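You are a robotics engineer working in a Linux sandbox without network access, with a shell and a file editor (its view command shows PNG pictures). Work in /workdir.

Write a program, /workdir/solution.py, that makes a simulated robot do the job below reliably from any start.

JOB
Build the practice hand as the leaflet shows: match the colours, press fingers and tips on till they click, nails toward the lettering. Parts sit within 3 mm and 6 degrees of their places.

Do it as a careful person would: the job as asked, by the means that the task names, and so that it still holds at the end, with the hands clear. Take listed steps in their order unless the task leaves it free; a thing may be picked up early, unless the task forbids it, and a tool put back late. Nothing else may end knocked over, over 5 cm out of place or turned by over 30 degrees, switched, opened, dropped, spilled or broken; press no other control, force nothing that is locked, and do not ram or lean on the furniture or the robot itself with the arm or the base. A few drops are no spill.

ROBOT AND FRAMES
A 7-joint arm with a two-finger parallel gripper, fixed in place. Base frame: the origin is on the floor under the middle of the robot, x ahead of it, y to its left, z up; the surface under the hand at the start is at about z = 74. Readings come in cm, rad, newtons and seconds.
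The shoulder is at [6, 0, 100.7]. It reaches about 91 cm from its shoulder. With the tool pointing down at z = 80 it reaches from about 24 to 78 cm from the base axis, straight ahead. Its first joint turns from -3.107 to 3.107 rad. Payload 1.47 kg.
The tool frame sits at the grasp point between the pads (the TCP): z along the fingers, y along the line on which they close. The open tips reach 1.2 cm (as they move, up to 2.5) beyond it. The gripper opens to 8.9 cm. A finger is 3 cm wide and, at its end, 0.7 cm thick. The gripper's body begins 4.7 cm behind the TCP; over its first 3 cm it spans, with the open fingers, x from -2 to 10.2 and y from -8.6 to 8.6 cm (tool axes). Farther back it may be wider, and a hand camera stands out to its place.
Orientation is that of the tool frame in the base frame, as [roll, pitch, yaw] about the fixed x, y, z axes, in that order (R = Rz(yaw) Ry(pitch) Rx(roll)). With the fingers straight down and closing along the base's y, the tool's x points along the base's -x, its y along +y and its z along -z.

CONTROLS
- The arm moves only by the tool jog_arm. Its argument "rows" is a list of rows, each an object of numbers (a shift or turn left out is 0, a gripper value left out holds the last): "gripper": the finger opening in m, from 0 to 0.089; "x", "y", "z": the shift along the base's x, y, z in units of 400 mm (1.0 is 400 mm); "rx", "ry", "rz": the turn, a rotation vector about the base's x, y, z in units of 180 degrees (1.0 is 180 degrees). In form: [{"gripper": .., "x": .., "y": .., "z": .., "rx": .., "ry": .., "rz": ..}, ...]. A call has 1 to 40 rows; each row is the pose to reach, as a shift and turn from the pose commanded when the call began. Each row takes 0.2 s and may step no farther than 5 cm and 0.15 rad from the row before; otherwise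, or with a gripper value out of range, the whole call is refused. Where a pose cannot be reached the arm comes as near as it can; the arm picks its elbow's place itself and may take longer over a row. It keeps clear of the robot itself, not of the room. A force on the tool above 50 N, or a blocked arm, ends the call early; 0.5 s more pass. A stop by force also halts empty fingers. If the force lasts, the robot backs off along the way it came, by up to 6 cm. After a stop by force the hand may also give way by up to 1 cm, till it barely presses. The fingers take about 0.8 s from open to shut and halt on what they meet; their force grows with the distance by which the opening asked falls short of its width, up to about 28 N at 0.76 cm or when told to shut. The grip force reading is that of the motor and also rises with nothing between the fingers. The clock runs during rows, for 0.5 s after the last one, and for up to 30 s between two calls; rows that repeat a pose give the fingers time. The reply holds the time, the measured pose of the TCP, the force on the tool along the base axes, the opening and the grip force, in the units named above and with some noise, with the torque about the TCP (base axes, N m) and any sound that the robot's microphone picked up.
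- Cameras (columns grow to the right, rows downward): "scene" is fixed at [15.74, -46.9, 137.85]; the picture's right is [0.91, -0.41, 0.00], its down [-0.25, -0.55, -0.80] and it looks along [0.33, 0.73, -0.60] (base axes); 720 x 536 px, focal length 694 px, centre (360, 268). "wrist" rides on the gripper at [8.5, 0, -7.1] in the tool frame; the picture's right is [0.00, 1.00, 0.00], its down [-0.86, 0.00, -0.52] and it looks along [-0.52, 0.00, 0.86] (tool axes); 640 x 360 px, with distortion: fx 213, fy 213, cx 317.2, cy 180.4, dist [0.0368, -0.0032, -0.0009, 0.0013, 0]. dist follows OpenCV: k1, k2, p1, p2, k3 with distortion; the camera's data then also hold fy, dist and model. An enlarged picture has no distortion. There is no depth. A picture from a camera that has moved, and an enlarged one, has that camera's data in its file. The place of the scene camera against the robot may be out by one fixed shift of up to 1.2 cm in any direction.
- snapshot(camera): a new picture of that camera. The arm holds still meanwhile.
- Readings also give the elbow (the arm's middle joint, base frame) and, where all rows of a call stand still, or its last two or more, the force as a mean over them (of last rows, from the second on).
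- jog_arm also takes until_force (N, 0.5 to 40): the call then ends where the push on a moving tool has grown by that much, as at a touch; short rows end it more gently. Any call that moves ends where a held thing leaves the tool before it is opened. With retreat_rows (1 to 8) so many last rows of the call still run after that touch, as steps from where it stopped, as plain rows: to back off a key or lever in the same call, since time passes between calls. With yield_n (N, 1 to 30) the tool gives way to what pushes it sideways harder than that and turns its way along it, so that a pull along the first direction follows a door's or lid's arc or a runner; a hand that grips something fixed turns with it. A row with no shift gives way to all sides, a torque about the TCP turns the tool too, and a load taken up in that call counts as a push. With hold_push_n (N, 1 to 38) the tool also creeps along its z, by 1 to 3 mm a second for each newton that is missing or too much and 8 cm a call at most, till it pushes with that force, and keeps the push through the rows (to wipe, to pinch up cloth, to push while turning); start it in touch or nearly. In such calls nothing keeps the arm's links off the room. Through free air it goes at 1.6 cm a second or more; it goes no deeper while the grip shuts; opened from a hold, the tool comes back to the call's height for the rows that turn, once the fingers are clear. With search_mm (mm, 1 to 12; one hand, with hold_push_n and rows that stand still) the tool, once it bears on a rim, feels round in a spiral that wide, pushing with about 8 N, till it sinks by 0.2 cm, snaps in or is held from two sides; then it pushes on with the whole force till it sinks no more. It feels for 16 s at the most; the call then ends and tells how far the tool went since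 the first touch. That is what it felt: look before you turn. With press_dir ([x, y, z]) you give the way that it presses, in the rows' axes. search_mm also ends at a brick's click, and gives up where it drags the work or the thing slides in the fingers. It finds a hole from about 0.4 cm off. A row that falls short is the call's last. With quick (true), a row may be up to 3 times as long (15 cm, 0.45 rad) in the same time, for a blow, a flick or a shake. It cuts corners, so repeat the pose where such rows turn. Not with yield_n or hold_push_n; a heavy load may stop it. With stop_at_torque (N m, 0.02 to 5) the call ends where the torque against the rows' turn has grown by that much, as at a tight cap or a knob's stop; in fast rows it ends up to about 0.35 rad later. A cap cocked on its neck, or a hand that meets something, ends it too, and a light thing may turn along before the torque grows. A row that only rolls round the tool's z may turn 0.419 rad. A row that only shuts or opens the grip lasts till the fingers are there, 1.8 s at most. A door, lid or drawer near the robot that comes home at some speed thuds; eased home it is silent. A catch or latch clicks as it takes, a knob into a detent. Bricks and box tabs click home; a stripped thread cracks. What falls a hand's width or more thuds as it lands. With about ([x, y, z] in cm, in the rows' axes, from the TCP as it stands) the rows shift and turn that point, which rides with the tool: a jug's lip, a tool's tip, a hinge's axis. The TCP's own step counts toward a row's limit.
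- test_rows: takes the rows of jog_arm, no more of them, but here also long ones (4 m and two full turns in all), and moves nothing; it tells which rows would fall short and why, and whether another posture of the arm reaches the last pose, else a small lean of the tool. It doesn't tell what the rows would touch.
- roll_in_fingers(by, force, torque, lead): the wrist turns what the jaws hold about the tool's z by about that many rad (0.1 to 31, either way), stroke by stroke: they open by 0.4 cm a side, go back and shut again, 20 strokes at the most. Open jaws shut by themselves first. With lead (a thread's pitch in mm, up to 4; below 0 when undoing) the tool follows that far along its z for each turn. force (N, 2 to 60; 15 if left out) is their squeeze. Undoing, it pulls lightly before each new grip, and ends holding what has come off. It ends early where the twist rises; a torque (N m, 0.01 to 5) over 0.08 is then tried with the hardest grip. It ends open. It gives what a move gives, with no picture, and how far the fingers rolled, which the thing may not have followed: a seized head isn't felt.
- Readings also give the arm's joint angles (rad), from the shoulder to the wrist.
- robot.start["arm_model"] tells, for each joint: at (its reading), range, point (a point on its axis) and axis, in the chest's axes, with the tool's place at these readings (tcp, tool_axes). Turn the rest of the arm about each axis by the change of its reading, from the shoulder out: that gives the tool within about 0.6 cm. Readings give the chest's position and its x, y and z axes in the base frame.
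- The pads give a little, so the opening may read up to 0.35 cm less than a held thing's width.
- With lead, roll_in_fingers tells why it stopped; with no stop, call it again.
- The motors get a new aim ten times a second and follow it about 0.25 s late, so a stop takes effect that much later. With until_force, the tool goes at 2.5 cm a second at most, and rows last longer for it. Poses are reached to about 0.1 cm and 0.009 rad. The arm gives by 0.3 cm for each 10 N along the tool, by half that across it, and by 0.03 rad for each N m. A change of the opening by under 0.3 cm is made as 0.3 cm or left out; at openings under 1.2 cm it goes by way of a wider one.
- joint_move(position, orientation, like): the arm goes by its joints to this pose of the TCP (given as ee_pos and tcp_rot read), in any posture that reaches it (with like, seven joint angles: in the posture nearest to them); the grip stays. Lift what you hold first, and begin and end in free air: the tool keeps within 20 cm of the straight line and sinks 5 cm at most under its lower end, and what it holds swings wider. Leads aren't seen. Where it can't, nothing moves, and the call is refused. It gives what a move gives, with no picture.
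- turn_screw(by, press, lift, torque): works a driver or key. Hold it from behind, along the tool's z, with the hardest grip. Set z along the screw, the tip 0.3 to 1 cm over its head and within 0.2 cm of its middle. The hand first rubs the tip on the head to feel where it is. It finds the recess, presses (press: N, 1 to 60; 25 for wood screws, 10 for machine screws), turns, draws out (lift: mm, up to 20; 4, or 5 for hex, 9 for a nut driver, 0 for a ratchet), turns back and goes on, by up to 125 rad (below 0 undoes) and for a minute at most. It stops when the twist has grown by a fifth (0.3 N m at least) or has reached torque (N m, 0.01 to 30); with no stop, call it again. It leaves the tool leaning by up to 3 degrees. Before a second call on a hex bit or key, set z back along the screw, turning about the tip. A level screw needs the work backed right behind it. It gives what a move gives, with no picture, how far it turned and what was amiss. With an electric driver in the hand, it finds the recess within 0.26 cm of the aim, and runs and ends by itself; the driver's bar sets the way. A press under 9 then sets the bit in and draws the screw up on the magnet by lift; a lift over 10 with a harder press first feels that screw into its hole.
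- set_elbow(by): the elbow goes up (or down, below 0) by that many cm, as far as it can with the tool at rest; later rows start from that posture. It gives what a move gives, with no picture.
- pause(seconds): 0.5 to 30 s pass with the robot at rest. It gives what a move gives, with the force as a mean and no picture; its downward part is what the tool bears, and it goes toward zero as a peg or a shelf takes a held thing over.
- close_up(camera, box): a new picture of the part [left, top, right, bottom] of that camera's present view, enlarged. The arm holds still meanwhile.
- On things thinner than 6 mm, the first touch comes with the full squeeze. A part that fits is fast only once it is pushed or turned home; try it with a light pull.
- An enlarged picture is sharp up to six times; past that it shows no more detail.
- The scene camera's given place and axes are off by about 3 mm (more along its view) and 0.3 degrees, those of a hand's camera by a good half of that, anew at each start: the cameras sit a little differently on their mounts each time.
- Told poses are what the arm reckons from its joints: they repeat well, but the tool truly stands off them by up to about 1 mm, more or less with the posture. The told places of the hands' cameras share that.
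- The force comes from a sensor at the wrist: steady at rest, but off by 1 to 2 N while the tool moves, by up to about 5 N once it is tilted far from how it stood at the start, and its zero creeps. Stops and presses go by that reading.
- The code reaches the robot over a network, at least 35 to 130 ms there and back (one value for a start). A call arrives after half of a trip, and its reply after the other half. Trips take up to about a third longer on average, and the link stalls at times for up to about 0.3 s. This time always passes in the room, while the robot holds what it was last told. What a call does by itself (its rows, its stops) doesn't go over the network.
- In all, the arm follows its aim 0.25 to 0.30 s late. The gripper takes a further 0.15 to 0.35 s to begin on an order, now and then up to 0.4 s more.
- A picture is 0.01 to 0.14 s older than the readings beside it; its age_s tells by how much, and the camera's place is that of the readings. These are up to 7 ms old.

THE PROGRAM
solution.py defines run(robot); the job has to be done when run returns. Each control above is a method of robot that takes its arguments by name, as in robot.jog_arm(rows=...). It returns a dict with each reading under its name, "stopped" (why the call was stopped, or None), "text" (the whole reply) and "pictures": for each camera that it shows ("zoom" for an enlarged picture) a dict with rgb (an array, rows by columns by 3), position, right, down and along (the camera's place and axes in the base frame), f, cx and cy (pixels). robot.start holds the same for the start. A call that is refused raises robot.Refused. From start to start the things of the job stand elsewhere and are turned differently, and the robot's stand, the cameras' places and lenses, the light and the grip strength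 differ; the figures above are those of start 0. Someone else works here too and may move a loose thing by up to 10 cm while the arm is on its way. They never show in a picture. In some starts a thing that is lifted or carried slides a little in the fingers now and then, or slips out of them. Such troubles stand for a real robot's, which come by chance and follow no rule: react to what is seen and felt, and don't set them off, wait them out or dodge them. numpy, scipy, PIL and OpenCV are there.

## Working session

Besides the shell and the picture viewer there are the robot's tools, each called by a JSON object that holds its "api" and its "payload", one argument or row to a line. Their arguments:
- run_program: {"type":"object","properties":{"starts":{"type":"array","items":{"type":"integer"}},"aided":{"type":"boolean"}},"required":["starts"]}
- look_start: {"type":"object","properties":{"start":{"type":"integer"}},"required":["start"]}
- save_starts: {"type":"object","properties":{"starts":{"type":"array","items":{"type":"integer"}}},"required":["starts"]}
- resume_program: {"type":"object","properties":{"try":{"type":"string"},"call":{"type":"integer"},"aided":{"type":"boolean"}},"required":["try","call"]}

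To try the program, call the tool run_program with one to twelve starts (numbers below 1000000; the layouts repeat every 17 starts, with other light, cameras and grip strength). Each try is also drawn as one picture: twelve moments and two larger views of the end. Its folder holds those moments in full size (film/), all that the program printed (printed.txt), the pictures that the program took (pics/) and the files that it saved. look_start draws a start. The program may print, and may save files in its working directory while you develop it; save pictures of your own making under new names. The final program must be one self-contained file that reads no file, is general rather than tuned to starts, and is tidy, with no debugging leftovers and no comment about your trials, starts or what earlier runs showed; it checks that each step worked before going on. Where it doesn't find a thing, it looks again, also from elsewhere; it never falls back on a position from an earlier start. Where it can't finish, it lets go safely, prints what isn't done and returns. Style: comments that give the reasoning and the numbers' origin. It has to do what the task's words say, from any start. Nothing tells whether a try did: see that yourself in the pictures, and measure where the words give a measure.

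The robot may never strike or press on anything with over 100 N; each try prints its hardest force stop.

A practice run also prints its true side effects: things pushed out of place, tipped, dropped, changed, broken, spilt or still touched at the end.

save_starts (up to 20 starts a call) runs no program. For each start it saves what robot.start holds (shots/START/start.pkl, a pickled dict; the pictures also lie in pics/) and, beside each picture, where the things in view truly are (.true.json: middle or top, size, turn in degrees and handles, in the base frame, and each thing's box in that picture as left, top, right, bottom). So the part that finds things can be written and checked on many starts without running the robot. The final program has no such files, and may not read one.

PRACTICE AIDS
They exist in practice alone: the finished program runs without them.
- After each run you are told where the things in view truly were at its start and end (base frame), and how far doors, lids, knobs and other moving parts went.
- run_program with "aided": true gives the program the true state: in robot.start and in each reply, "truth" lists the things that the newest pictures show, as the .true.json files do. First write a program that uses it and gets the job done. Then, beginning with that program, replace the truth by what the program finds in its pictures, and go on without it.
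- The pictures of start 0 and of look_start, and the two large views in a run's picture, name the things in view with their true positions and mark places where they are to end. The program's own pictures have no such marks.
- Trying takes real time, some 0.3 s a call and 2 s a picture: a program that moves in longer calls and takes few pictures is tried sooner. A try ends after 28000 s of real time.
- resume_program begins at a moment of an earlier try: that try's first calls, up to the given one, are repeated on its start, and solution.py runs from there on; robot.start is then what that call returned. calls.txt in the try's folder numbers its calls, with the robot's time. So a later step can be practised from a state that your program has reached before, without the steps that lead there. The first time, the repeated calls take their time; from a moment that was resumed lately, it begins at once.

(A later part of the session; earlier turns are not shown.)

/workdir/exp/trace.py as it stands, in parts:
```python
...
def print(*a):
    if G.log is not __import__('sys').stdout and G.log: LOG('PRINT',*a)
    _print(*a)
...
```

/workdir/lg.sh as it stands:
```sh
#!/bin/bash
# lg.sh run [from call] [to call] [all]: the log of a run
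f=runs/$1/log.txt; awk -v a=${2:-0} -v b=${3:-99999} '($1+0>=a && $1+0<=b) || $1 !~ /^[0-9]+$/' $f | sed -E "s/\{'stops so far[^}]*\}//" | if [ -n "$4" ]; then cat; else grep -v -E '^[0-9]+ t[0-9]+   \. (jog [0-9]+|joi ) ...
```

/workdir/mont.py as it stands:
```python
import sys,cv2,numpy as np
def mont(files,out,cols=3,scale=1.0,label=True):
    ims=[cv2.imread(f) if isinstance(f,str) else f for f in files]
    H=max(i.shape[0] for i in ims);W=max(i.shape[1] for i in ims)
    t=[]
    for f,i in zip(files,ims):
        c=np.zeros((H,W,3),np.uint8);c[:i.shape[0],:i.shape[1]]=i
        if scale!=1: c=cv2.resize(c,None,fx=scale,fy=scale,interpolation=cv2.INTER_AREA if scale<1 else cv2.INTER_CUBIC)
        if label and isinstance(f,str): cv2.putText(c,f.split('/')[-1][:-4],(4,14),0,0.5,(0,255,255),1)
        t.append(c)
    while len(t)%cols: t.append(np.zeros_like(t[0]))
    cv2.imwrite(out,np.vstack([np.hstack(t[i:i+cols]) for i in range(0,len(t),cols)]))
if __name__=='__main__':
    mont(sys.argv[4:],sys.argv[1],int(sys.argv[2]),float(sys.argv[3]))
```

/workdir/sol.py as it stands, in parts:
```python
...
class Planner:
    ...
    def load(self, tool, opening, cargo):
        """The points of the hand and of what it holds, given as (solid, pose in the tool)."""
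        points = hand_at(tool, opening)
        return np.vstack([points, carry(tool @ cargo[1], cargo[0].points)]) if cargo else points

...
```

{"api": "run_program", "payload": {
  "starts": [0,9],
  "aided": true
}}

```text
start 0: the program ran to its end; ended at 732 s after 521 calls; force stops 0; side effects: none; picture: runs/016_start0/film.png
truly, at the start (base frame, cm): hand base middle [44.6, 25.9, 76.7], turned -130.0 degrees; wrist ring middle [55.6, 42.6, 75.5], turned 13.0 degrees; plastic palm middle [54.2, 54.1, 79.8], turned -83.0 degrees; plastic thumb middle [52.5, 1.3, 75.8], turned -45.0 degrees; red nailed fingertip middle [48.2, -0.4, 75.7], turned 47.0 degrees; orange pegged finger middle [39.0, 1.1, 75.7], turned 152.0 degrees; orange nailed fingertip middle [49.1, -5.4, 75.6], turned -12.0 degrees; green pegged finger middle [54.8, 7.4, 75.7], turned -150.0 degrees; green nailed fingertip middle [50.5, -11.1, 74.9], turned 48.0 degrees; blue pegged finger middle [55.8, -3.0, 77.7], turned -90.0 degrees; blue nailed fingertip middle [42.8, 11.9, 75.6], turned 88.0 degrees; purple pegged finger middle [50.8, 6.0, 76.7], turned -90.0 degrees; purple nailed fingertip middle [55.1, -13.2, 74.7], turned 38.0 degrees; parts board middle [48.0, 47.5, 75.2], turned -90.0 degrees
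truly, at the end (base frame, cm): hand base middle [44.6, 25.9, 76.7], turned -130.0 degrees; wrist ring middle [44.7, 25.9, 76.5], turned -131.0 degrees; plastic palm middle [45.5, 27.0, 82.2], turned -130.0 degrees; plastic thumb middle [48.7, 30.7, 84.5], turned 153.0 degrees; red nailed fingertip middle [48.6, 30.7, 86.8], turned -129.0 degrees; orange pegged finger middle [46.8, 28.4, 88.9], turned -35.0 degrees; orange nailed fingertip middle [55.1, 21.1, 75.8], turned -144.0 degrees; green pegged finger middle [45.4, 26.8, 89.5], turned 158.0 degrees; green nailed fingertip middle [50.5, -11.1, 74.9], turned 48.0 degrees; blue pegged finger middle [43.9, 25.1, 89.1], turned 55.0 degrees; purple pegged finger middle [42.5, 23.4, 88.2], turned 106.0 degrees; purple nailed fingertip middle [55.1, -13.2, 74.7], turned 38.0 degrees; parts board middle [48.0, 3.0, 74.8], turned -90.0 degrees; practice hand leaflet middle [74.7, 16.5, 87.3], turned -83.0 degrees; parts board middle [48.0, 47.5, 75.2], turned -90.0 degrees
no clear way
no clear way
no clear way
no clear way
no clear way
no clear way
the red tip does not go on
the red tip does not go on
the seat of the green finger is out of reach
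the seat of the blue finger is out of reach
the seat of the purple finger is out of reach
no clear way
no clear way
no clear way
no clear way
no clear way
no clear way
no clear way
no clear way
no clear way
no clear way
no clear way
Traceback (most recent call last):
  File "solution.py", line 1959, in run
    try: _run(spy)
         ~~~~^^^^^
  File "solution.py", line 1851, in run
    builder.build(part)
    ~~~~~~~~~~~~~^^^^^^
  File "solution.py", line 1946, in _build
    if not part.built: _bb(s,part)
                       ~~~^^^^^^^^
  File "solution.py", line 1844, in build
    raise Trouble(f"the {part.name} is not built in")
<run_path>.Trouble: the orange tip is not built in

start 9: the program ran to its end; ended at 832 s after 592 calls; force stops 0; side effects: none; picture: runs/016_start9/film.png
truly, at the start (base frame, cm): hand base middle [10.4, 55.2, 76.7], turned -26.0 degrees; wrist ring middle [-6.2, 73.3, 75.5], turned 51.0 degrees; plastic palm middle [11.3, 73.3, 79.8], turned 125.0 degrees; plastic thumb middle [48.2, 36.8, 75.0], turned 143.0 degrees; red nailed fingertip middle [25.1, 37.7, 75.7], turned -51.0 degrees; orange pegged finger middle [45.9, 39.6, 74.9], turned -22.0 degrees; orange nailed fingertip middle [39.2, 32.5, 74.8], turned 174.0 degrees; green pegged finger middle [27.8, 47.7, 75.7], turned 86.0 degrees; green nailed fingertip middle [38.7, 38.7, 75.6], turned 74.0 degrees; blue pegged finger middle [37.0, 27.4, 74.9], turned 44.0 degrees; blue nailed fingertip middle [14.6, 35.4, 74.8], turned 73.0 degrees; purple pegged finger middle [42.3, 32.4, 74.8], turned -110.0 degrees; purple nailed fingertip middle [33.4, 43.6, 75.5], turned 104.0 degrees; parts board middle [0.4, 74.6, 75.2], turned -45.0 degrees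; parts board middle [31.8, 43.1, 74.8], turned -45.0 degrees
truly, at the end (base frame, cm): hand base middle [10.4, 55.2, 76.7], turned -26.0 degrees; wrist ring middle [10.4, 55.2, 76.5], turned -27.0 degrees; plastic palm middle [9.1, 55.9, 82.2], turned -27.0 degrees; plastic thumb middle [4.8, 58.1, 84.5], turned -104.0 degrees; red nailed fingertip middle [4.8, 58.0, 86.8], turned -23.0 degrees; orange pegged finger middle [7.4, 56.7, 88.9], turned -91.0 degrees; orange nailed fingertip middle [7.4, 56.7, 92.2], turned -29.0 degrees; green pegged finger middle [9.4, 55.7, 89.5], turned -19.0 degrees; green nailed fingertip middle [9.4, 55.7, 93.4], turned -26.0 degrees; blue pegged finger middle [11.3, 54.7, 89.1], turned -131.0 degrees; blue nailed fingertip middle [12.7, 37.0, 74.9], turned 82.0 degrees; purple pegged finger middle [13.3, 53.7, 88.2], turned 166.0 degrees; purple nailed fingertip middle [13.3, 53.7, 90.9], turned -27.0 degrees; parts board middle [0.4, 74.6, 75.2], turned -45.0 degrees; parts board middle [31.8, 43.1, 74.8], turned -45.0 degrees; practice hand leaflet middle [40.1, 74.3, 87.3], turned -42.0 degrees
the green tip has moved
the blue tip has moved
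```

```bash
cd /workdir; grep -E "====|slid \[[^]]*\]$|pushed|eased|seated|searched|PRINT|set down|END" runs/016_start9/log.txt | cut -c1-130
```

```text
32 t21 ==== build ring 0 cpu 11
52 t52 slid [-0.03 0.03 0.04]
54 t55 ==== build palm 0 cpu 12
74 t83 slid [-0.03 0.03 -0.02]
77 t86 seated palm [-0.02 0.03 -0.12] [-0.1 0.1 -0.3] T(0) d[0.02 0.03 -0.19] tilt 0/0 yaw -26/-26
77 t86 ==== build red finger 0 cpu 13
92 t113 set down [0.09 0.02 0.11]
94 t115 ==== build red finger 1 cpu 15
114 t138 slid [-0.09 -0.01 0.34]
115 t140 pushed 12 [-0.31 0.31 0.07] 0
116 t141 pushed 19 [-0.33 0.43 -0.10] 0
117 t143 pushed 26 [-0.36 0.54 -0.45] 1
118 t145 eased [-0.22 0.19 -0.22] 1
121 t148 seated red finger [-0.04 -0.19 0.03] [-1.8 0.6 -0.2] T(0) d[0.02 -0.14 -0.23] tilt 2/0 yaw -26/-102
121 t148 ==== build red tip 0 cpu 17
144 t184 set down [0.08 -0.03 -0.08]
146 t186 ==== build red tip 1 cpu 23
161 t202 set down [0.03 0.03 -0.07]
163 t204 ==== build red tip 2 cpu 26
178 t228 set down [-0.05 0.03 0.05]
180 t231 ==== build red tip 3 cpu 27
201 t260 slid [-0.03 0.05 0.73]
202 t262 pushed 12 [-0.30 0.35 0.32] 0
203 t264 pushed 19 [-0.33 0.49 -0.17] 1
204 t266 eased [-0.26 0.20 -0.01] 1
207 t268 seated red tip [-0.10 0.07 0.04] [0.0 -0.3 5.0] T(0) d[0.01 0.08 -0.10] tilt 0/1 yaw -21/-21
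209 t270 seated red tip [-0.01 0.02 0.10] [-0.1 0.4 -0.0] T(0) d[0.09 -0.02 -0.05] tilt 1/1 yaw -26/-21
209 t270 ==== build orange finger 0 cpu 28
224 t291 set down [0.02 0.06 -0.02]
226 t294 ==== build orange finger 1 cpu 30
246 t320 slid [-0.05 0.03 1.23]
247 t322 searched [-0.29 0.25 0.33]
248 t324 pushed 12 [-0.53 0.56 0.25] 0
249 t326 pushed 19 [-0.60 0.72 0.15] 0
250 t327 pushed 26 [-0.69 0.75 -0.06] 1
251 t329 eased [-0.38 0.42 0.05] 1
254 t332 seated orange finger [-0.01 0.06 -0.04] [-0.3 0.1 0.4] T(0) d[0.05 -0.13 -0.32] tilt 0/0 yaw -26/-91
254 t332 ==== build green finger 0 cpu 31
271 t361 set down [0.11 0.04 -0.08]
273 t364 ==== build green finger 1 cpu 34
293 t390 slid [-0.03 0.03 0.38]
294 t391 pushed 12 [-0.04 0.13 0.33] 0
295 t393 pushed 19 [-0.11 0.20 0.22] 1
296 t395 eased [-0.07 0.15 0.23] 1
299 t398 seated green finger [-0.01 0.05 0.05] [0.3 -0.2 0.9] T(0) d[0.02 -0.07 -0.27] tilt 0/0 yaw -26/-18
299 t398 ==== build blue finger 0 cpu 35
314 t420 set down [0.03 -0.05 -0.04]
316 t423 ==== build blue finger 1 cpu 37
336 t447 slid [-0.09 0.07 0.35]
337 t448 pushed 12 [-0.04 0.25 0.34] 0
338 t450 pushed 19 [-0.08 0.23 0.23] 1
339 t452 eased [-0.08 0.13 0.20] 1
342 t455 seated blue finger [-0.01 0.04 0.01] [-0.2 -0.3 0.1] T(0) d[0.10 -0.09 -0.27] tilt 0/0 yaw -26/-130
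342 t455 ==== build purple finger 0 cpu 38
357 t478 set down [-0.07 0.01 0.08]
359 t480 ==== build purple finger 1 cpu 40
379 t508 slid [0.03 -0.01 0.41]
380 t510 pushed 12 [0.11 0.11 0.36] 0
381 t512 pushed 19 [0.14 0.15 0.23] 1
382 t514 eased [0.04 0.07 0.24] 1
385 t516 seated purple finger [-0.05 0.05 0.05] [-0.5 -0.2 0.2] T(0) d[-0.02 0.11 -0.34] tilt 0/0 yaw -26/169
385 t516 ==== build orange tip 0 cpu 41
400 t539 set down [0.07 -0.06 0.05]
402 t541 ==== build orange tip 1 cpu 42
423 t568 slid [-0.02 0.01 0.95]
424 t585 searched [0.13 0.12 0.70]
425 t586 pushed 12 [0.02 0.22 0.69] 0
426 t588 pushed 19 [-0.05 0.44 0.25] 1
427 t590 eased [0.17 0.11 0.31] 1
430 t593 seated orange tip [0.05 0.17 0.10] [-0.7 -0.2 0.4] T(0) d[-0.02 0.08 -0.15] tilt 1/1 yaw -26/-28
432 t594 seated orange tip [0.14 0.19 0.14] [-0.1 -0.3 -3.0] T(0) d[0.05 0.04 -0.11] tilt 0/1 yaw -29/-28
432 t594 ==== build green tip 0 cpu 43
447 t620 set down [0.07 -0.01 -0.95]
449 t622 ==== build green tip 1 cpu 45
453 t624 PRINT the green tip has moved
453 t624 ==== build green tip 2 cpu 45
473 t642 slid [-0.07 -0.00 0.79]
474 t659 searched [0.02 0.28 0.58]
475 t660 pushed 12 [0.05 0.37 0.57] 0
476 t662 pushed 19 [0.00 0.39 0.13] 1
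477 t664 eased [0.05 0.18 0.15] 1
480 t667 seated green tip [0.00 0.00 0.00] [0.0 0.0 0.0] T(0) d[0.08 -0.16 -0.19] tilt 0/1 yaw -26/-25
482 t669 seated green tip [0.05 0.10 -0.00] [0.3 0.4 -2.3] T(0) d[0.18 -0.11 -0.19] tilt 1/1 yaw -28/-25
482 t669 ==== build blue tip 0 cpu 46
497 t688 set down [0.04 -0.04 0.07]
499 t690 ==== build blue tip 1 cpu 47
503 t694 PRINT the blue tip has moved
503 t694 ==== build blue tip 2 cpu 47
532 t731 slid [-0.02 0.01 0.70]
533 t733 pushed 12 [0.04 0.23 0.71] 0
534 t734 pushed 19 [0.24 0.30 -0.03] 0
535 t736 pushed 26 [0.35 0.39 -0.27] 0
536 t737 pushed 32 [0.52 0.31 -1.66] 0
537 t739 pushed 38 [0.55 0.45 -2.30] 0
538 t741 eased [0.33 0.07 -2.27] 0
541 t744 seated blue tip [0.00 0.00 0.00] [0.0 0.0 0.0] T(0) d[-1.24 17.79 17.56] tilt 0/93 yaw -26/82
543 t747 seated blue tip [0.00 0.00 0.00] [0.0 0.0 0.0] T(0) d[-1.24 17.79 17.56] tilt 0/92 yaw -26/82
543 t747 ==== build purple tip 0 cpu 49
559 t771 set down [0.06 -0.01 -0.39]
561 t773 ==== build purple tip 1 cpu 50
582 t802 slid [-0.03 0.04 1.19]
583 t820 searched [0.02 -0.00 0.61]
584 t821 pushed 12 [0.06 0.05 0.60] 0
585 t823 pushed 19 [0.14 0.15 0.52] 0
586 t824 pushed 26 [0.20 0.22 0.01] 1
587 t827 eased [0.02 -0.11 0.06] 1
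590 t829 seated purple tip [-0.05 0.24 0.04] [1.0 -0.3 -3.7] T(0) d[0.10 0.22 -0.24] tilt 1/2 yaw -30/-27
592 t832 seated purple tip [0.01 0.15 0.03] [1.0 -0.6 -3.4] T(0) d[0.10 0.12 -0.26] tilt 2/2 yaw -29/-27
592 t832 END cpu 52
```

```bash
cd /workdir; ./lg.sh 016_start9 484 543 | grep -v "hold_push" | cut -c1-170; ls runs/016_start9/ov | awk -F_ '$1>=484 && $1<=543' | tr '\n' ' '
```

```text
486 t671 confirm blue tip q 0.99 v1 moved [0.14 -0.15 0.02] 5.3 T(0) d[0.04 -0.13 -0.24] tilt 91/92 yaw 77/73
486 t671 grasp blue tip stand merit -0.63 lean 46 camz 0.72 w 1.88 open 3.08 q [0.9 0.3 0.1 2.4 0.8 1.0 -2.7]
487 t674   . jog 5  [14.80 35.15 79.83] F [-0.5 -1.7 -0.2] o 3.12 0.00   
487 t674  travelled 5 [0.9 0.3 0.0 2.4 0.8 1.1 -2.6] [-0.5 0.0 0.5 0.0 -0.1 -0.1 0.1]
488 t674 confirm blue tip q 0.98 v1 moved [-0.02 -0.01 0.03] 0.6 T(0) d[0.02 -0.14 -0.21] tilt 91/92 yaw 79/73
488 t674 grasp blue tip stand merit -0.62 lean 46 camz 0.71 w 1.88 open 3.08 q [0.9 0.3 0.1 2.4 0.8 1.0 -2.7]
489 t675   . jog 1  [14.78 35.17 79.84] F [-0.6 -1.7 -0.1] o 3.12 0.00   
490 t677   . jog 7 {'until_force': 4.0} [14.80 35.19 76.92] F [-0.5 -1.8 -0.3] o 3.12 0.00   
491 t678   . jog 1  [14.80 35.19 76.92] F [-0.5 -1.8 -0.2] o 1.84 27.70   
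492 t680   . jog 2  [14.81 35.19 78.86] F [-0.4 -1.7 -0.4] o 1.84 28.10   
493 t680 held blue tip q 0.64 slid [-0.01 -0.17 -0.00] turned [1.0 -0.1 1.5] T(0) d[0.01 -0.10 -0.28] tilt 90/94 yaw 79/65
493 t680 held blue tip q 0.85 slid [-0.06 -0.21 0.04] turned [4.1 -1.2 3.3] T(0) d[0.01 -0.13 -0.34] tilt 89/94 yaw 83/65
494 t685   . jog 23  [13.05 43.69 78.69] F [0.0 -1.7 0.8] o 1.84 27.90   
494 t685  travelled 23 [1.5 0.3 0.2 2.3 -1.1 1.0 -0.6] [-0.5 0.1 0.5 -0.0 -0.1 0.2 0.1]
495 t685 held blue tip q 0.75 slid [0.03 0.05 0.06] turned [-2.1 0.8 -1.5] T(0) d[0.27 -0.08 -0.08] tilt 1/4 yaw 168/173
496 t686   . jog 1  [12.99 43.83 78.03] F [0.4 -1.4 0.5] o 1.84 27.70   
497 t688   . jog 10 {'until_force': 3.0} [13.03 43.78 76.87] F [-0.1 -1.9 1.8] o 1.84 28.60  stopped in row 6: FORCE 
497 t688 set down [0.04 -0.04 0.07]
498 t689   . jog 1  [13.03 43.78 76.86] F [0.2 -1.5 0.9] o 2.84 0.00   
499 t690   . jog 3  [13.01 43.82 81.86] F [0.3 -1.3 0.8] o 2.84 0.10   
499 t690 ==== build blue tip 1 cpu 47
500 t694   . jog 13  [21.76 42.17 87.84] F [-0.4 -1.3 -0.3] o 2.84 0.00   
500 t694  travelled 13 [1.0 0.1 0.1 2.2 0.3 0.9 -2.0] [-0.6 0.0 0.6 0.0 -0.1 -0.0 0.1]
503 t694 confirm blue tip q 0.06 v1 moved [0.01 -0.07 -0.05] 5.5 T(0) d[0.87 -0.16 0.77] tilt 0/0 yaw 159/159
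503 t694 recognise blue tip [0.79, 0.76] T(0) d[0.03 -0.12 -0.10] tilt 0/0 yaw 157/159
503 t694 rested blue tip 0.79 [0.00 -0.00 -0.01]
503 t694 PRINT the blue tip has moved
503 t694 ==== build blue tip 2 cpu 47
504 t695   . jog 2  [20.62 41.08 86.81] F [0.0 -1.5 -0.1] o 2.84 0.20   
504 t695  travelled 2 [1.0 0.0 0.1 2.3 0.3 0.8 -1.8] [-0.6 0.0 0.6 0.0 -0.0 -0.0 0.0]
507 t695 confirm blue tip q 0.85 v1 moved [-0.00 0.00 0.10] 5.3 T(0) d[0.03 -0.12 -0.01] tilt 0/0 yaw 150/159
507 t695 confirm purple tip q 0.00 v1 moved [0.00 0.00 0.00] 0.0 T(0) d[0.28 -0.03 -0.49] tilt 91/92 yaw 107/105
507 t695 recognise purple tip [] 
508 t698   . jog 10  [20.63 41.14 105.80] F [-0.1 -1.4 -0.2] o 2.84 0.00   
509 t703   . jog 19  [30.68 38.86 106.90] F [-0.2 -1.4 0.8] o 2.84 0.00   
509 t703  travelled 19 [1.0 -0.3 0.0 2.2 0.0 0.9 -0.0] [-0.9 -0.2 0.8 -0.0 0.5 0.1 -0.4]
514 t703 recognise purple tip [0.95, 0.8, 0.48, 0.31] T(0) d[0.02 -0.11 -1.59] tilt 91/92 yaw 109/105
514 t703 rested purple tip 0.85 [0.04 -0.01 1.50]
514 t703 grasp blue tip fit merit -0.45 lean 0 camz -0.00 w 1.88 open 3.08 q [1.3 0.3 0.1 2.3 -0.1 0.5 -1.2]
515 t708   . jog 14  [14.34 43.92 81.70] F [-0.3 -1.2 0.0] o 3.12 0.00   
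515 t708  travelled 14 [1.3 0.2 0.1 2.3 -0.0 0.7 -1.2] [-0.9 0.1 0.9 -0.0 -0.3 0.0 0.2]
516 t708 confirm blue tip q 0.85 v1 moved [-0.05 0.02 -0.06] 3.6 T(0) d[-0.02 -0.10 -0.07] tilt 1/0 yaw 154/159
516 t708 grasp blue tip fit merit -0.46 lean 1 camz 0.02 w 1.88 open 3.08 q [1.2 0.3 0.1 2.3 -0.0 0.5 -1.3]
517 t708   . jog 1  [14.38 43.92 81.75] F [-0.3 -1.3 0.1] o 3.12 0.10   
518 t711   . jog 11 {'until_force': 4.0} [14.32 43.90 76.70] F [-0.3 -1.4 0.3] o 3.12 0.00   
519 t713   . jog 1  [14.31 43.89 76.72] F [-0.3 -1.5 0.7] o 1.84 27.90   
520 t714   . jog 2  [14.30 43.89 78.71] F [-0.1 -1.5 0.0] o 1.84 27.90   
521 t714 held blue tip q 0.50 slid [0.01 -0.12 0.04] turned [0.4 0.0 -1.6] T(0) d[-0.01 -0.02 -0.13] tilt 1/1 yaw 156/159
521 t714 held blue tip q 0.75 slid [-0.49 -0.11 0.53] turned [0.3 6.0 -5.2] T(0) d[0.44 -0.23 -0.62] tilt 7/1 yaw 159/159
522 t715   . jog 1  [14.32 43.87 79.66] F [-0.2 -1.5 0.1] o 1.84 28.00   
523 t722   . jog 32  [5.88 57.48 103.15] F [-0.1 -1.8 0.0] o 1.84 28.40   
524 t724   . jog 5  [4.46 58.73 99.01] F [-0.2 -1.4 0.0] o 1.84 28.10   
524 t724  travelled 37 [1.5 0.4 0.1 1.4 -0.1 1.4 2.2] [-0.4 0.1 0.5 0.0 -0.2 0.0 0.1]
526 t724 confirm blue finger q 1.00 v1 moved [0.09 -0.03 0.02] 0.0 T(0) d[0.13 0.08 -0.30] tilt 0/0 yaw -26/-129
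527 t726   . jog 8  [12.15 54.21 99.92] F [-0.2 -1.7 -0.1] o 1.84 27.90   
527 t726  travelled 8 [1.4 0.2 -0.0 1.7 0.1 1.2 1.9] [-0.7 0.1 0.7 0.0 -0.2 -0.0 0.1]
528 t726 held blue tip q 0.63 slid [0.06 0.08 0.04] turned [0.5 0.6 -0.2] T(0) d[-0.50 0.38 -0.55] tilt 1/7 yaw -26/-26
528 t726 held blue tip q 0.58 slid [0.09 0.12 0.04] turned [0.2 4.1 -4.3] T(0) d[-0.49 0.33 -0.56] tilt 4/7 yaw -22/-26
529 t726 confirm blue finger q 0.98 v1 moved [-0.02 0.06 0.04] 0.2 T(0) d[0.11 0.14 -0.26] tilt 1/0 yaw -26/-129
530 t729   . jog 10 {'until_force': 5.0} [12.20 54.28 95.41] F [-0.2 -1.6 0.0] o 1.84 27.40   
531 t729 over
532 t731   . jog 6 {'until_force': 5.0} [12.20 54.33 94.62] F [-0.4 -1.5 0.4] o 1.84 27.90  stopped in row 5: FORCE 
532 t731 slid [-0.02 0.01 0.70]
533 t733 pushed 12 [0.04 0.23 0.71] 0
534 t734 pushed 19 [0.24 0.30 -0.03] 0
535 t736 pushed 26 [0.35 0.39 -0.27] 0
536 t737 pushed 32 [0.52 0.31 -1.66] 0
537 t739 pushed 38 [0.55 0.45 -2.30] 0
538 t741 eased [0.33 0.07 -2.27] 0
539 t743   . jog 1  [12.54 54.35 91.65] F [-0.4 -1.5 0.0] o 2.92 0.10   {'heard': 'thud'}
540 t744   . jog 4  [12.16 54.33 98.43] F [-0.4 -1.6 0.1] o 2.92 0.00   
541 t744 confirm blue tip q 0.21 v1 moved [-0.17 -0.21 0.06] 0.8 T(0) d[-1.41 17.58 17.61] tilt 1/93 yaw -25/82
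541 t744 seated blue tip [0.00 0.00 0.00] [0.0 0.0 0.0] T(0) d[-1.24 17.79 17.56] tilt 0/93 yaw -26/82
542 t747   . jog 8  [4.57 58.83 98.81] F [-0.3 -1.5 -0.1] o 2.92 0.00   
542 t747  travelled 8 [1.5 0.4 0.1 1.4 -0.1 1.4 2.2] [-0.4 0.1 0.5 -0.0 -0.2 0.0 0.1]
543 t747 confirm blue tip q 0.30 v1 moved [-0.20 0.13 -0.00] 0.4 T(0) d[-1.44 17.92 17.55] tilt 1/92 yaw -26/82
543 t747 seated blue tip [0.00 0.00 0.00] [0.0 0.0 0.0] T(0) d[-1.24 17.79 17.56] tilt 0/92 yaw -26/82
543 t747 ==== build purple tip 0 cpu 49
0486_c_blue-tip_0.jpg 0488_c_blue-tip_0.jpg 0493_h_blue-tip_0.jpg 0495_h_blue-tip_0.jpg 0503_c_blue-tip_0.jpg 0507_c_blue-tip_0.jpg 0507_c_purple-tip_0.jpg 0516_c_blue-tip_0.jpg 0521_h_blue-tip_0.jpg 0526_c_blue-finger_0.jpg 0528_h_blue-tip_0.jpg 0529_c_blue-finger_0.jpg 0531_over_0.jpg 0541_c_blue-tip_0.jpg 0543_c_blue-tip_0.jpg 
```

```bash
cd /workdir; o=runs/016_start9/ov; python3 mont.py view/m.png 3 0.95 $o/0493_h* $o/0495_h* $o/0507_c_blue* $o/0507_c_purple* $o/0516_c* $o/0521_h* $o/0528_h* $o/0531_over* $o/0541_c*
```

```text
(no output)
```

View /workdir/view/m.png

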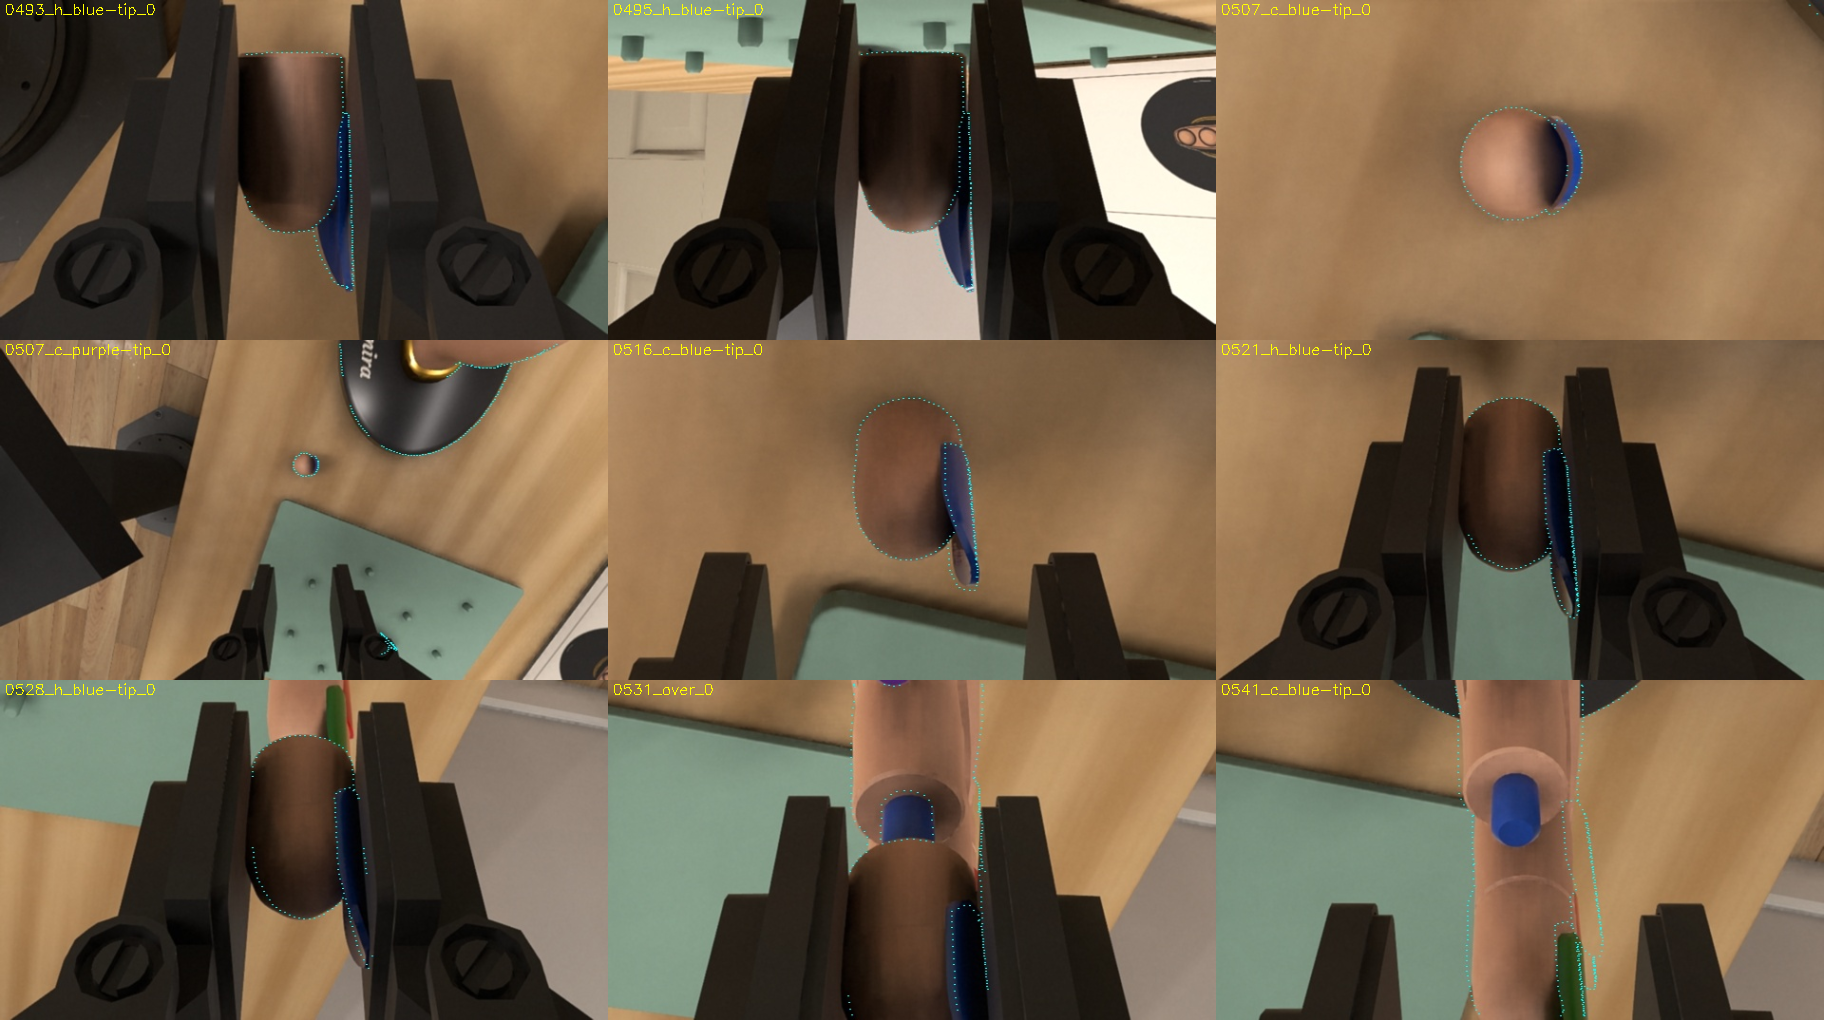

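```bash
cd /workdir; grep -hE "(confirm|held|seated) [a-z]+ tip" runs/016_start*/log.txt | grep -E "tilt [0-9]/" | sed -E 's/ v1 moved \[[^]]*\] [0-9.]+//' | cut -c1-140; python3 - <<'E'
import pickle,glob
d=pickle.load(open(sorted(glob.glob('/workdir/runs/016_start9/fits/0507*'))[0],'rb')); print(d['truth']['blue nailed fingertip'],d['truth']['red nailed fingertip'],d['truth']['green pegged finger'],d['truth']['plastic palm'])
E
```

```text
201 t267 held red tip q 0.58 slid [-0.05 0.04 -0.05] turned [0.4 0.9 -0.2] T(0) d[-0.00 0.02 0.07] tilt 1/1 yaw 151/151
209 t276 confirm red tip q 0.87 T(0) d[0.11 -0.08 0.36] tilt 0/0 yaw 150/151
211 t278 confirm red tip q 0.96 T(0) d[0.21 -0.17 0.24] tilt 1/0 yaw 150/151
216 t285 held red tip q 0.79 slid [0.02 0.06 0.08] turned [0.3 -0.0 -1.2] T(0) d[0.15 -0.17 0.18] tilt 2/0 yaw 151/151
221 t291 held red tip q 0.44 slid [-0.00 -0.11 -0.02] turned [-0.7 0.1 -0.3] T(0) d[0.19 0.20 0.22] tilt 1/1 yaw -130/-130
232 t316 held red tip q 0.53 slid [-0.02 -0.07 -0.02] turned [0.3 0.1 -0.5] T(0) d[0.16 0.17 0.25] tilt 1/2 yaw -130/-130
232 t316 held red tip q 0.50 slid [0.09 -0.09 -0.11] turned [-1.3 7.8 0.7] T(0) d[0.21 0.26 0.34] tilt 9/2 yaw -131/-130
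243 t341 held red tip q 0.52 slid [-0.02 -0.07 -0.03] turned [0.4 0.0 -0.1] T(0) d[0.21 0.20 0.17] tilt 0/3 yaw -130/-130
254 t364 confirm red tip q 0.83 T(0) d[0.04 0.03 0.05] tilt 1/0 yaw -130/-129
254 t364 seated red tip [-0.01 0.06 0.04] [0.5 -0.1 0.3] T(0) d[0.04 0.03 0.05] tilt 1/0 yaw -130/-129
256 t366 confirm red tip q 0.90 T(0) d[0.00 0.05 0.06] tilt 1/0 yaw -130/-129
256 t366 seated red tip [-0.01 0.01 0.05] [0.4 0.3 0.3] T(0) d[0.00 0.05 0.06] tilt 1/0 yaw -130/-129
517 t726 held orange tip q 0.70 slid [-0.13 -0.03 -0.10] turned [1.9 1.2 -2.5] T(0) d[-0.03 -0.03 0.20] tilt 2/1 yaw -132/-133
517 t726 held orange tip q 0.55 slid [-0.53 -0.09 0.34] turned [3.7 -3.7 -2.4] T(0) d[0.01 0.21 -0.35] tilt 4/1 yaw -131/-133
176 t225 held red tip q 0.32 slid [-0.06 0.08 -0.03] turned [-0.8 0.1 1.9] T(0) d[0.08 0.10 0.19] tilt 2/4 yaw 149/149
176 t225 held red tip q 0.61 slid [-0.66 0.07 0.91] turned [-3.0 3.7 1.9] T(0) d[0.65 -0.05 -0.75] tilt 4/4 yaw 146/149
184 t238 confirm red tip q 0.93 T(0) d[0.07 -0.12 0.29] tilt 1/0 yaw 142/151
186 t240 confirm red tip q 0.79 T(0) d[-0.09 -0.06 0.18] tilt 1/0 yaw 144/151
191 t246 held red tip q 0.67 slid [0.02 -0.11 0.05] turned [-0.7 -0.2 -1.4] T(0) d[-0.15 0.02 0.06] tilt 2/1 yaw 145/152
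191 t246 held red tip q 0.76 slid [-0.42 -0.07 0.70] turned [-0.1 -0.5 -9.0] T(0) d[0.24 -0.20 -0.58] tilt 1/1 yaw 153/152
197 t256 held red tip q 0.71 slid [0.10 0.05 0.08] turned [0.3 0.0 -1.9] T(0) d[0.11 0.05 0.04] tilt 0/1 yaw -24/-20
197 t256 held red tip q 0.83 slid [0.05 0.06 0.20] turned [0.4 0.4 -5.7] T(0) d[0.07 0.07 -0.08] tilt 0/1 yaw -21/-20
207 t268 confirm red tip q 0.73 T(0) d[0.01 0.08 -0.10] tilt 0/1 yaw -21/-21
207 t268 seated red tip [-0.10 0.07 0.04] [0.0 -0.3 5.0] T(0) d[0.01 0.08 -0.10] tilt 0/1 yaw -21/-21
209 t270 confirm red tip q 0.93 T(0) d[0.09 -0.02 -0.05] tilt 1/1 yaw -26/-21
209 t270 seated red tip [-0.01 0.02 0.10] [-0.1 0.4 -0.0] T(0) d[0.09 -0.02 -0.05] tilt 1/1 yaw -26/-21
398 t536 held orange tip q 0.65 slid [0.04 0.03 0.02] turned [-0.6 -0.2 -1.8] T(0) d[0.09 0.25 -0.13] tilt 1/2 yaw 122/124
398 t536 held orange tip q 0.64 slid [0.10 0.04 -0.03] turned [-2.0 -0.4 -2.7] T(0) d[0.10 0.17 -0.14] tilt 1/2 yaw 123/124
407 t548 confirm orange tip q 0.91 T(0) d[0.04 -0.02 0.44] tilt 1/0 yaw 123/125
409 t550 confirm orange tip q 0.90 T(0) d[-0.10 0.17 0.28] tilt 2/0 yaw 125/125
414 t556 held orange tip q 0.80 slid [0.07 -0.10 0.10] turned [-0.6 -0.5 -2.2] T(0) d[-0.19 0.12 0.08] tilt 3/0 yaw 127/125
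419 t564 held orange tip q 0.82 slid [0.09 0.06 0.09] turned [-0.1 -0.0 -0.3] T(0) d[0.26 0.04 0.08] tilt 0/3 yaw -26/-28
430 t593 confirm orange tip q 0.79 T(0) d[-0.02 0.08 -0.15] tilt 1/1 yaw -26/-28
430 t593 seated orange tip [0.05 0.17 0.10] [-0.7 -0.2 0.4] T(0) d[-0.02 0.08 -0.15] tilt 1/1 yaw -26/-28
432 t594 confirm orange tip q 0.89 T(0) d[0.05 0.04 -0.11] tilt 0/1 yaw -29/-28
432 t594 seated orange tip [0.14 0.19 0.14] [-0.1 -0.3 -3.0] T(0) d[0.05 0.04 -0.11] tilt 0/1 yaw -29/-28
445 t616 held green tip q 0.50 slid [-0.09 -0.03 -0.08] turned [1.3 0.7 -1.8] T(0) d[0.02 -0.01 0.03] tilt 1/0 yaw -58/-59
453 t624 confirm green tip q 0.12 T(0) d[-0.42 0.47 -0.35] tilt 0/0 yaw -60/-70
457 t626 confirm green tip q 0.88 T(0) d[0.02 -0.07 0.02] tilt 0/0 yaw -72/-70
459 t627 confirm green tip q 0.95 T(0) d[0.00 -0.01 -0.05] tilt 1/0 yaw -71/-70
464 t634 held green tip q 0.61 slid [0.00 -0.06 0.01] turned [0.1 0.0 -1.1] T(0) d[-0.03 0.03 -0.12] tilt 1/0 yaw -70/-70
464 t634 held green tip q 0.70 slid [-0.51 -0.15 0.49] turned [0.1 6.3 2.6] T(0) d[0.05 -0.48 -0.59] tilt 6/0 yaw -73/-70
469 t638 held green tip q 0.41 slid [0.05 -0.10 0.04] turned [-0.8 0.3 1.2] T(0) d[0.08 0.01 -0.08] tilt 1/0 yaw -27/-25
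469 t638 held green tip q 0.45 slid [-0.56 -0.21 1.17] turned [-0.2 -6.2 -0.9] T(0) d[0.60 -0.37 -1.21] tilt 7/0 yaw -25/-25
480 t667 confirm green tip q 0.58 T(0) d[0.29 -0.13 -0.39] tilt 1/1 yaw -29/-25
480 t667 seated green tip [0.00 0.00 0.00] [0.0 0.0 0.0] T(0) d[0.08 -0.16 -0.19] tilt 0/1 yaw -26/-25
482 t669 confirm green tip q 0.65 T(0) d[0.18 -0.11 -0.19] tilt 1/1 yaw -28/-25
482 t669 seated green tip [0.05 0.10 -0.00] [0.3 0.4 -2.3] T(0) d[0.18 -0.11 -0.19] tilt 1/1 yaw -28/-25
495 t685 held blue tip q 0.75 slid [0.03 0.05 0.06] turned [-2.1 0.8 -1.5] T(0) d[0.27 -0.08 -0.08] tilt 1/4 yaw 168/173
503 t694 confirm blue tip q 0.06 T(0) d[0.87 -0.16 0.77] tilt 0/0 yaw 159/159
507 t695 confirm blue tip q 0.85 T(0) d[0.03 -0.12 -0.01] tilt 0/0 yaw 150/159
516 t708 confirm blue tip q 0.85 T(0) d[-0.02 -0.10 -0.07] tilt 1/0 yaw 154/159
521 t714 held blue tip q 0.50 slid [0.01 -0.12 0.04] turned [0.4 0.0 -1.6] T(0) d[-0.01 -0.02 -0.13] tilt 1/1 yaw 156/159
521 t714 held blue tip q 0.75 slid [-0.49 -0.11 0.53] turned [0.3 6.0 -5.2] T(0) d[0.44 -0.23 -0.62] tilt 7/1 yaw 159/159
528 t726 held blue tip q 0.63 slid [0.06 0.08 0.04] turned [0.5 0.6 -0.2] T(0) d[-0.50 0.38 -0.55] tilt 1/7 yaw -26/-26
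528 t726 held blue tip q 0.58 slid [0.09 0.12 0.04] turned [0.2 4.1 -4.3] T(0) d[-0.49 0.33 -0.56] tilt 4/7 yaw -22/-26
541 t744 confirm blue tip q 0.21 T(0) d[-1.41 17.58 17.61] tilt 1/93 yaw -25/82
541 t744 seated blue tip [0.00 0.00 0.00] [0.0 0.0 0.0] T(0) d[-1.24 17.79 17.56] tilt 0/93 yaw -26/82
543 t747 confirm blue tip q 0.30 T(0) d[-1.44 17.92 17.55] tilt 1/92 yaw -26/82
543 t747 seated blue tip [0.00 0.00 0.00] [0.0 0.0 0.0] T(0) d[-1.24 17.79 17.56] tilt 0/92 yaw -26/82
557 t768 held purple tip q 0.46 slid [-0.07 -0.09 -0.00] turned [3.1 -0.6 -0.3] T(0) d[-0.07 -0.00 -0.08] tilt 2/1 yaw -13/-11
557 t768 held purple tip q 0.74 slid [-0.36 -0.17 0.39] turned [5.2 -3.0 -5.7] T(0) d[-0.14 -0.08 -0.57] tilt 3/1 yaw -7/-11
566 t784 confirm purple tip q 0.88 T(0) d[0.12 0.11 0.12] tilt 0/0 yaw -15/-17
568 t785 confirm purple tip q 0.92 T(0) d[0.25 0.05 0.00] tilt 1/0 yaw -16/-17
573 t791 held purple tip q 0.57 slid [-0.02 0.02 0.00] turned [-0.0 -0.7 1.5] T(0) d[0.18 0.00 -0.04] tilt 2/1 yaw -17/-17
573 t791 held purple tip q 0.56 slid [-0.46 0.04 0.41] turned [0.2 3.8 2.0] T(0) d[-0.26 0.10 -0.44] tilt 3/1 yaw -18/-17
578 t797 held purple tip q 0.73 slid [-0.00 -0.06 0.02] turned [0.1 0.2 1.0] T(0) d[0.27 0.01 0.03] tilt 1/1 yaw -27/-27
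578 t797 held purple tip q 0.75 slid [-0.23 -0.05 0.23] turned [-0.1 4.0 2.3] T(0) d[0.06 0.11 -0.19] tilt 4/1 yaw -29/-27
590 t829 confirm purple tip q 0.82 T(0) d[0.10 0.22 -0.24] tilt 1/2 yaw -30/-27
590 t829 seated purple tip [-0.05 0.24 0.04] [1.0 -0.3 -3.7] T(0) d[0.10 0.22 -0.24] tilt 1/2 yaw -30/-27
592 t832 confirm purple tip q 0.65 T(0) d[0.10 0.12 -0.26] tilt 2/2 yaw -29/-27
592 t832 seated purple tip [0.01 0.15 0.03] [1.0 -0.6 -3.4] T(0) d[0.10 0.12 -0.26] tilt 2/2 yaw -29/-27
{'name': 'blue nailed fingertip', 'centre': [14.6, 43.9, 75.8], 'size': [1.8, 1.9, 3.6], 'yaw': 159.0, 'tilt': 0, 'foot_top_z': [74.0, 77.6], 'n': 507} {'name': 'red nailed fingertip', 'centre': [4.8, 57.9, 86.8], 'size': [2.0, 2.1, 3.6], 'yaw': -21.0, 'tilt': 0, 'foot_top_z': [85.0, 88.7], 'n': 507} {'name': 'green pegged finger', 'centre': [9.4, 55.7, 89.5], 'size': [1.9, 1.9, 6.5], 'yaw': -18.0, 'tilt': 0, 'foot_top_z': [86.2, 92.7], 'n': 507} {'name': 'plastic palm', 'centre': [9.2, 55.8, 82.2], 'size': [11.8, 3.6, 10.1], 'yaw': -26.0, 'tilt': 0, 'foot_top_z': [77.2, 87.3], 'n': 507}
```

```bash
cd /workdir; grep -E "====|slid \[[^]]*\]$|pushed|eased|searched|PRINT|set down|END|grasp " runs/016_start0/log.txt | cut -c1-130 | awk 'NR<105'
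```

```text
32 t24 ==== build ring 0 cpu 10
37 t41 grasp ring fit merit -0.75 lean 31 camz -0.51 w 4.40 open 5.60 q [0.7 0.7 0.0 1.8 -1.0 0.3 -1.7]
37 t41 PRINT no clear way
37 t41 ==== build ring 1 cpu 12
41 t44 grasp ring fit merit -0.98 lean 41 camz -0.65 w 4.40 open 5.60 q [0.7 0.7 -0.0 1.8 -1.6 0.3 -1.2]
41 t44 PRINT no clear way
41 t44 ==== build ring 2 cpu 13
46 t52 grasp ring fit merit -1.11 lean 50 camz 0.77 w 4.40 open 5.60 q [0.8 0.7 -0.0 1.9 -2.0 0.4 2.4]
46 t52 PRINT no clear way
46 t52 ==== build ring 3 cpu 14
51 t60 grasp ring fit merit -2.38 lean 31 camz -0.51 w 4.40 open 4.96 q [0.7 0.7 0.0 1.8 -1.0 0.3 -1.8]
51 t60 PRINT no clear way
51 t60 ==== build ring 4 cpu 16
55 t63 grasp ring fit merit -2.48 lean 41 camz -0.65 w 4.40 open 5.60 q [0.7 0.7 -0.0 1.8 -1.6 0.3 -1.2]
55 t63 PRINT no clear way
55 t63 ==== build ring 5 cpu 17
60 t72 grasp ring fit merit -2.61 lean 50 camz 0.77 w 4.40 open 5.60 q [0.8 0.7 -0.0 1.9 -1.9 0.4 2.4]
60 t72 PRINT no clear way
60 t72 ==== build ring 6 cpu 19
64 t77 grasp ring shift merit -2.68 lean 0 camz -0.01 w 5.80 open 7.00 q [0.8 0.9 -0.2 1.4 0.2 0.9 2.0]
66 t79 grasp ring shift merit -2.79 lean 2 camz 0.03 w 5.80 open 7.00 q [0.9 0.9 -0.2 1.3 0.1 1.0 2.0]
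75 t92 set down [0.04 -0.00 -0.10]
77 t94 ==== build ring 7 cpu 22
82 t104 grasp ring fit merit -0.21 lean 15 camz -0.26 w 4.40 open 5.60 q [0.6 0.5 0.2 2.0 -0.5 0.4 -2.4]
84 t107 grasp ring fit merit 0.35 lean 1 camz 0.02 w 4.40 open 5.60 q [0.6 0.6 0.2 1.7 -0.2 0.8 -2.7]
101 t136 slid [0.04 0.10 3.48]
102 t140 searched [0.05 0.35 -0.06]
104 t142 ==== build palm 0 cpu 23
108 t144 grasp palm fit merit -0.32 lean 10 camz 0.17 w 3.20 open 4.80 q [0.7 1.0 0.1 1.1 0.0 1.0 -0.9]
110 t146 grasp palm fit merit -0.32 lean 10 camz 0.17 w 3.20 open 4.80 q [0.7 1.0 0.1 1.1 0.0 1.0 -0.9]
124 t164 slid [0.01 0.02 0.00]
127 t167 ==== build red finger 0 cpu 25
131 t174 grasp red finger shift merit -3.09 lean 4 camz -0.07 w 2.14 open 3.33 q [0.2 0.3 -0.2 2.3 0.2 0.5 2.0]
133 t176 grasp red finger shift merit -3.13 lean 4 camz -0.07 w 2.14 open 3.33 q [0.2 0.3 -0.2 2.3 0.2 0.5 2.0]
142 t189 set down [0.00 0.01 -0.16]
144 t191 ==== build red finger 1 cpu 26
148 t192 grasp red finger stand merit -0.05 lean 29 camz -0.48 w 2.14 open 3.33 q [0.2 0.4 0.0 2.3 1.0 0.5 1.1]
150 t195 grasp red finger stand merit -0.05 lean 28 camz -0.47 w 2.14 open 3.33 q [0.2 0.4 0.0 2.3 1.0 0.5 1.1]
159 t212 set down [0.07 -0.05 -0.03]
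161 t214 ==== build red finger 2 cpu 28
165 t219 grasp red finger fit merit -0.39 lean 0 camz -0.00 w 2.14 open 3.33 q [0.8 0.6 0.0 1.7 -0.0 0.8 -0.5]
167 t221 grasp red finger fit merit -0.39 lean 1 camz -0.02 w 2.14 open 3.33 q [0.8 0.6 0.0 1.7 -0.0 0.8 -0.5]
181 t236 slid [0.09 0.17 -0.01]
182 t237 pushed 12 [0.16 0.24 -0.15] 0
183 t239 pushed 19 [0.21 0.31 -0.33] 1
184 t241 eased [0.10 0.19 -0.18] 1
187 t244 ==== build red tip 0 cpu 29
192 t250 grasp red tip stand merit -0.05 lean 27 camz -0.45 w 2.12 open 3.32 q [-0.1 0.5 -0.0 2.0 0.2 1.1 0.3]
194 t253 grasp red tip stand merit -0.05 lean 26 camz -0.43 w 2.12 open 3.32 q [-0.1 0.4 -0.0 2.0 0.2 1.1 0.3]
203 t270 set down [-0.01 0.06 0.04]
205 t273 ==== build red tip 1 cpu 31
209 t276 grasp red tip fit merit -0.40 lean 0 camz 0.00 w 2.12 open 3.32 q [0.9 0.6 -0.1 1.8 0.1 0.8 1.2]
211 t278 grasp red tip fit merit -0.40 lean 1 camz -0.02 w 2.12 open 3.32 q [0.9 0.6 -0.1 1.8 0.1 0.8 1.2]
225 t294 slid [0.16 0.01 1.18]
226 t312 searched [0.12 0.14 1.08]
226 t312 PRINT the red tip does not go on
226 t312 ==== build red tip 2 cpu 32
236 t319 slid [0.07 0.00 1.09]
237 t337 searched [0.14 0.06 0.95]
237 t337 PRINT the red tip does not go on
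237 t337 ==== build red tip 3 cpu 32
247 t345 slid [0.09 0.03 1.18]
248 t356 searched [0.58 0.31 0.56]
249 t357 pushed 12 [0.77 0.43 0.41] 0
250 t359 pushed 19 [0.83 0.52 -0.28] 1
251 t361 eased [0.74 0.44 -0.17] 1
256 t366 ==== build orange finger 0 cpu 33
260 t369 grasp orange finger stand merit 0.71 lean 31 camz -0.52 w 1.90 open 3.10 q [0.2 0.1 0.1 2.6 -0.9 0.7 -0.7]
262 t372 grasp orange finger stand merit 0.71 lean 31 camz -0.52 w 1.90 open 3.10 q [0.2 0.1 0.1 2.6 -0.9 0.7 -0.7]
271 t387 set down [-0.00 -0.06 -0.12]
273 t390 ==== build orange finger 1 cpu 35
277 t395 grasp orange finger fit merit -0.39 lean 0 camz 0.00 w 1.90 open 3.10 q [0.4 0.6 -0.0 1.9 0.0 0.7 0.4]
279 t397 grasp orange finger fit merit -0.38 lean 0 camz -0.00 w 1.90 open 3.10 q [0.4 0.6 -0.0 1.9 0.0 0.7 0.4]
293 t412 slid [0.01 0.08 0.23]
294 t413 pushed 12 [0.26 0.25 0.03] 1
295 t416 eased [0.15 0.15 0.07] 1
298 t418 ==== build green finger 0 cpu 36
302 t424 grasp green finger stand merit 0.71 lean 31 camz -0.52 w 1.90 open 3.10 q [-0.0 0.6 -0.0 1.9 0.5 1.1 0.7]
304 t428 grasp green finger stand merit 0.71 lean 31 camz -0.51 w 1.90 open 3.10 q [-0.0 0.6 -0.0 1.9 0.5 1.1 0.7]
313 t444 set down [-0.03 0.02 0.12]
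315 t447 ==== build green finger 1 cpu 39
319 t452 grasp green finger fit merit -0.01 lean 0 camz 0.00 w 1.90 open 3.10 q [0.4 0.4 -0.0 2.0 0.0 0.7 0.4]
321 t454 grasp green finger fit merit -0.01 lean 0 camz -0.01 w 1.90 open 3.10 q [0.4 0.4 -0.0 2.0 0.0 0.7 0.4]
326 t460 PRINT the seat of the green finger is out of reach
326 t460 ==== build green finger 2 cpu 40
330 t465 set down [0.03 -0.05 0.00]
332 t468 ==== build green finger 3 cpu 40
337 t477 grasp green finger fit merit -0.05 lean 0 camz 0.00 w 1.90 open 3.10 q [0.1 0.5 0.3 2.0 -0.2 0.7 -2.6]
339 t480 grasp green finger fit merit -0.05 lean 0 camz -0.00 w 1.90 open 3.10 q [0.1 0.5 0.3 2.0 -0.2 0.7 -2.6]
353 t500 slid [0.04 0.01 0.29]
354 t502 pushed 12 [0.17 0.14 0.22] 0
355 t503 pushed 19 [0.23 0.23 0.16] 1
356 t506 eased [0.10 0.07 0.16] 1
359 t509 ==== build blue finger 0 cpu 42
363 t514 grasp blue finger fit merit -0.39 lean 0 camz 0.00 w 1.90 open 3.10 q [-0.1 0.4 0.0 2.1 -0.0 0.6 -0.2]
365 t517 grasp blue finger fit merit -0.38 lean 1 camz -0.01 w 1.90 open 3.10 q [-0.1 0.4 0.0 2.1 -0.0 0.7 -0.2]
374 t530 PRINT the seat of the blue finger is out of reach
374 t530 ==== build blue finger 1 cpu 43
378 t540 set down [-0.03 0.04 0.02]
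380 t542 ==== build blue finger 2 cpu 44
384 t548 grasp blue finger fit merit -0.39 lean 0 camz 0.01 w 1.90 open 3.10 q [0.4 0.5 -0.0 2.0 0.0 0.7 0.4]
386 t550 grasp blue finger fit merit -0.38 lean 0 camz -0.01 w 1.90 open 3.10 q [0.4 0.5 -0.0 2.0 0.0 0.7 0.3]
400 t567 slid [0.02 0.02 0.32]
401 t569 pushed 12 [0.09 0.10 0.30] 0
```

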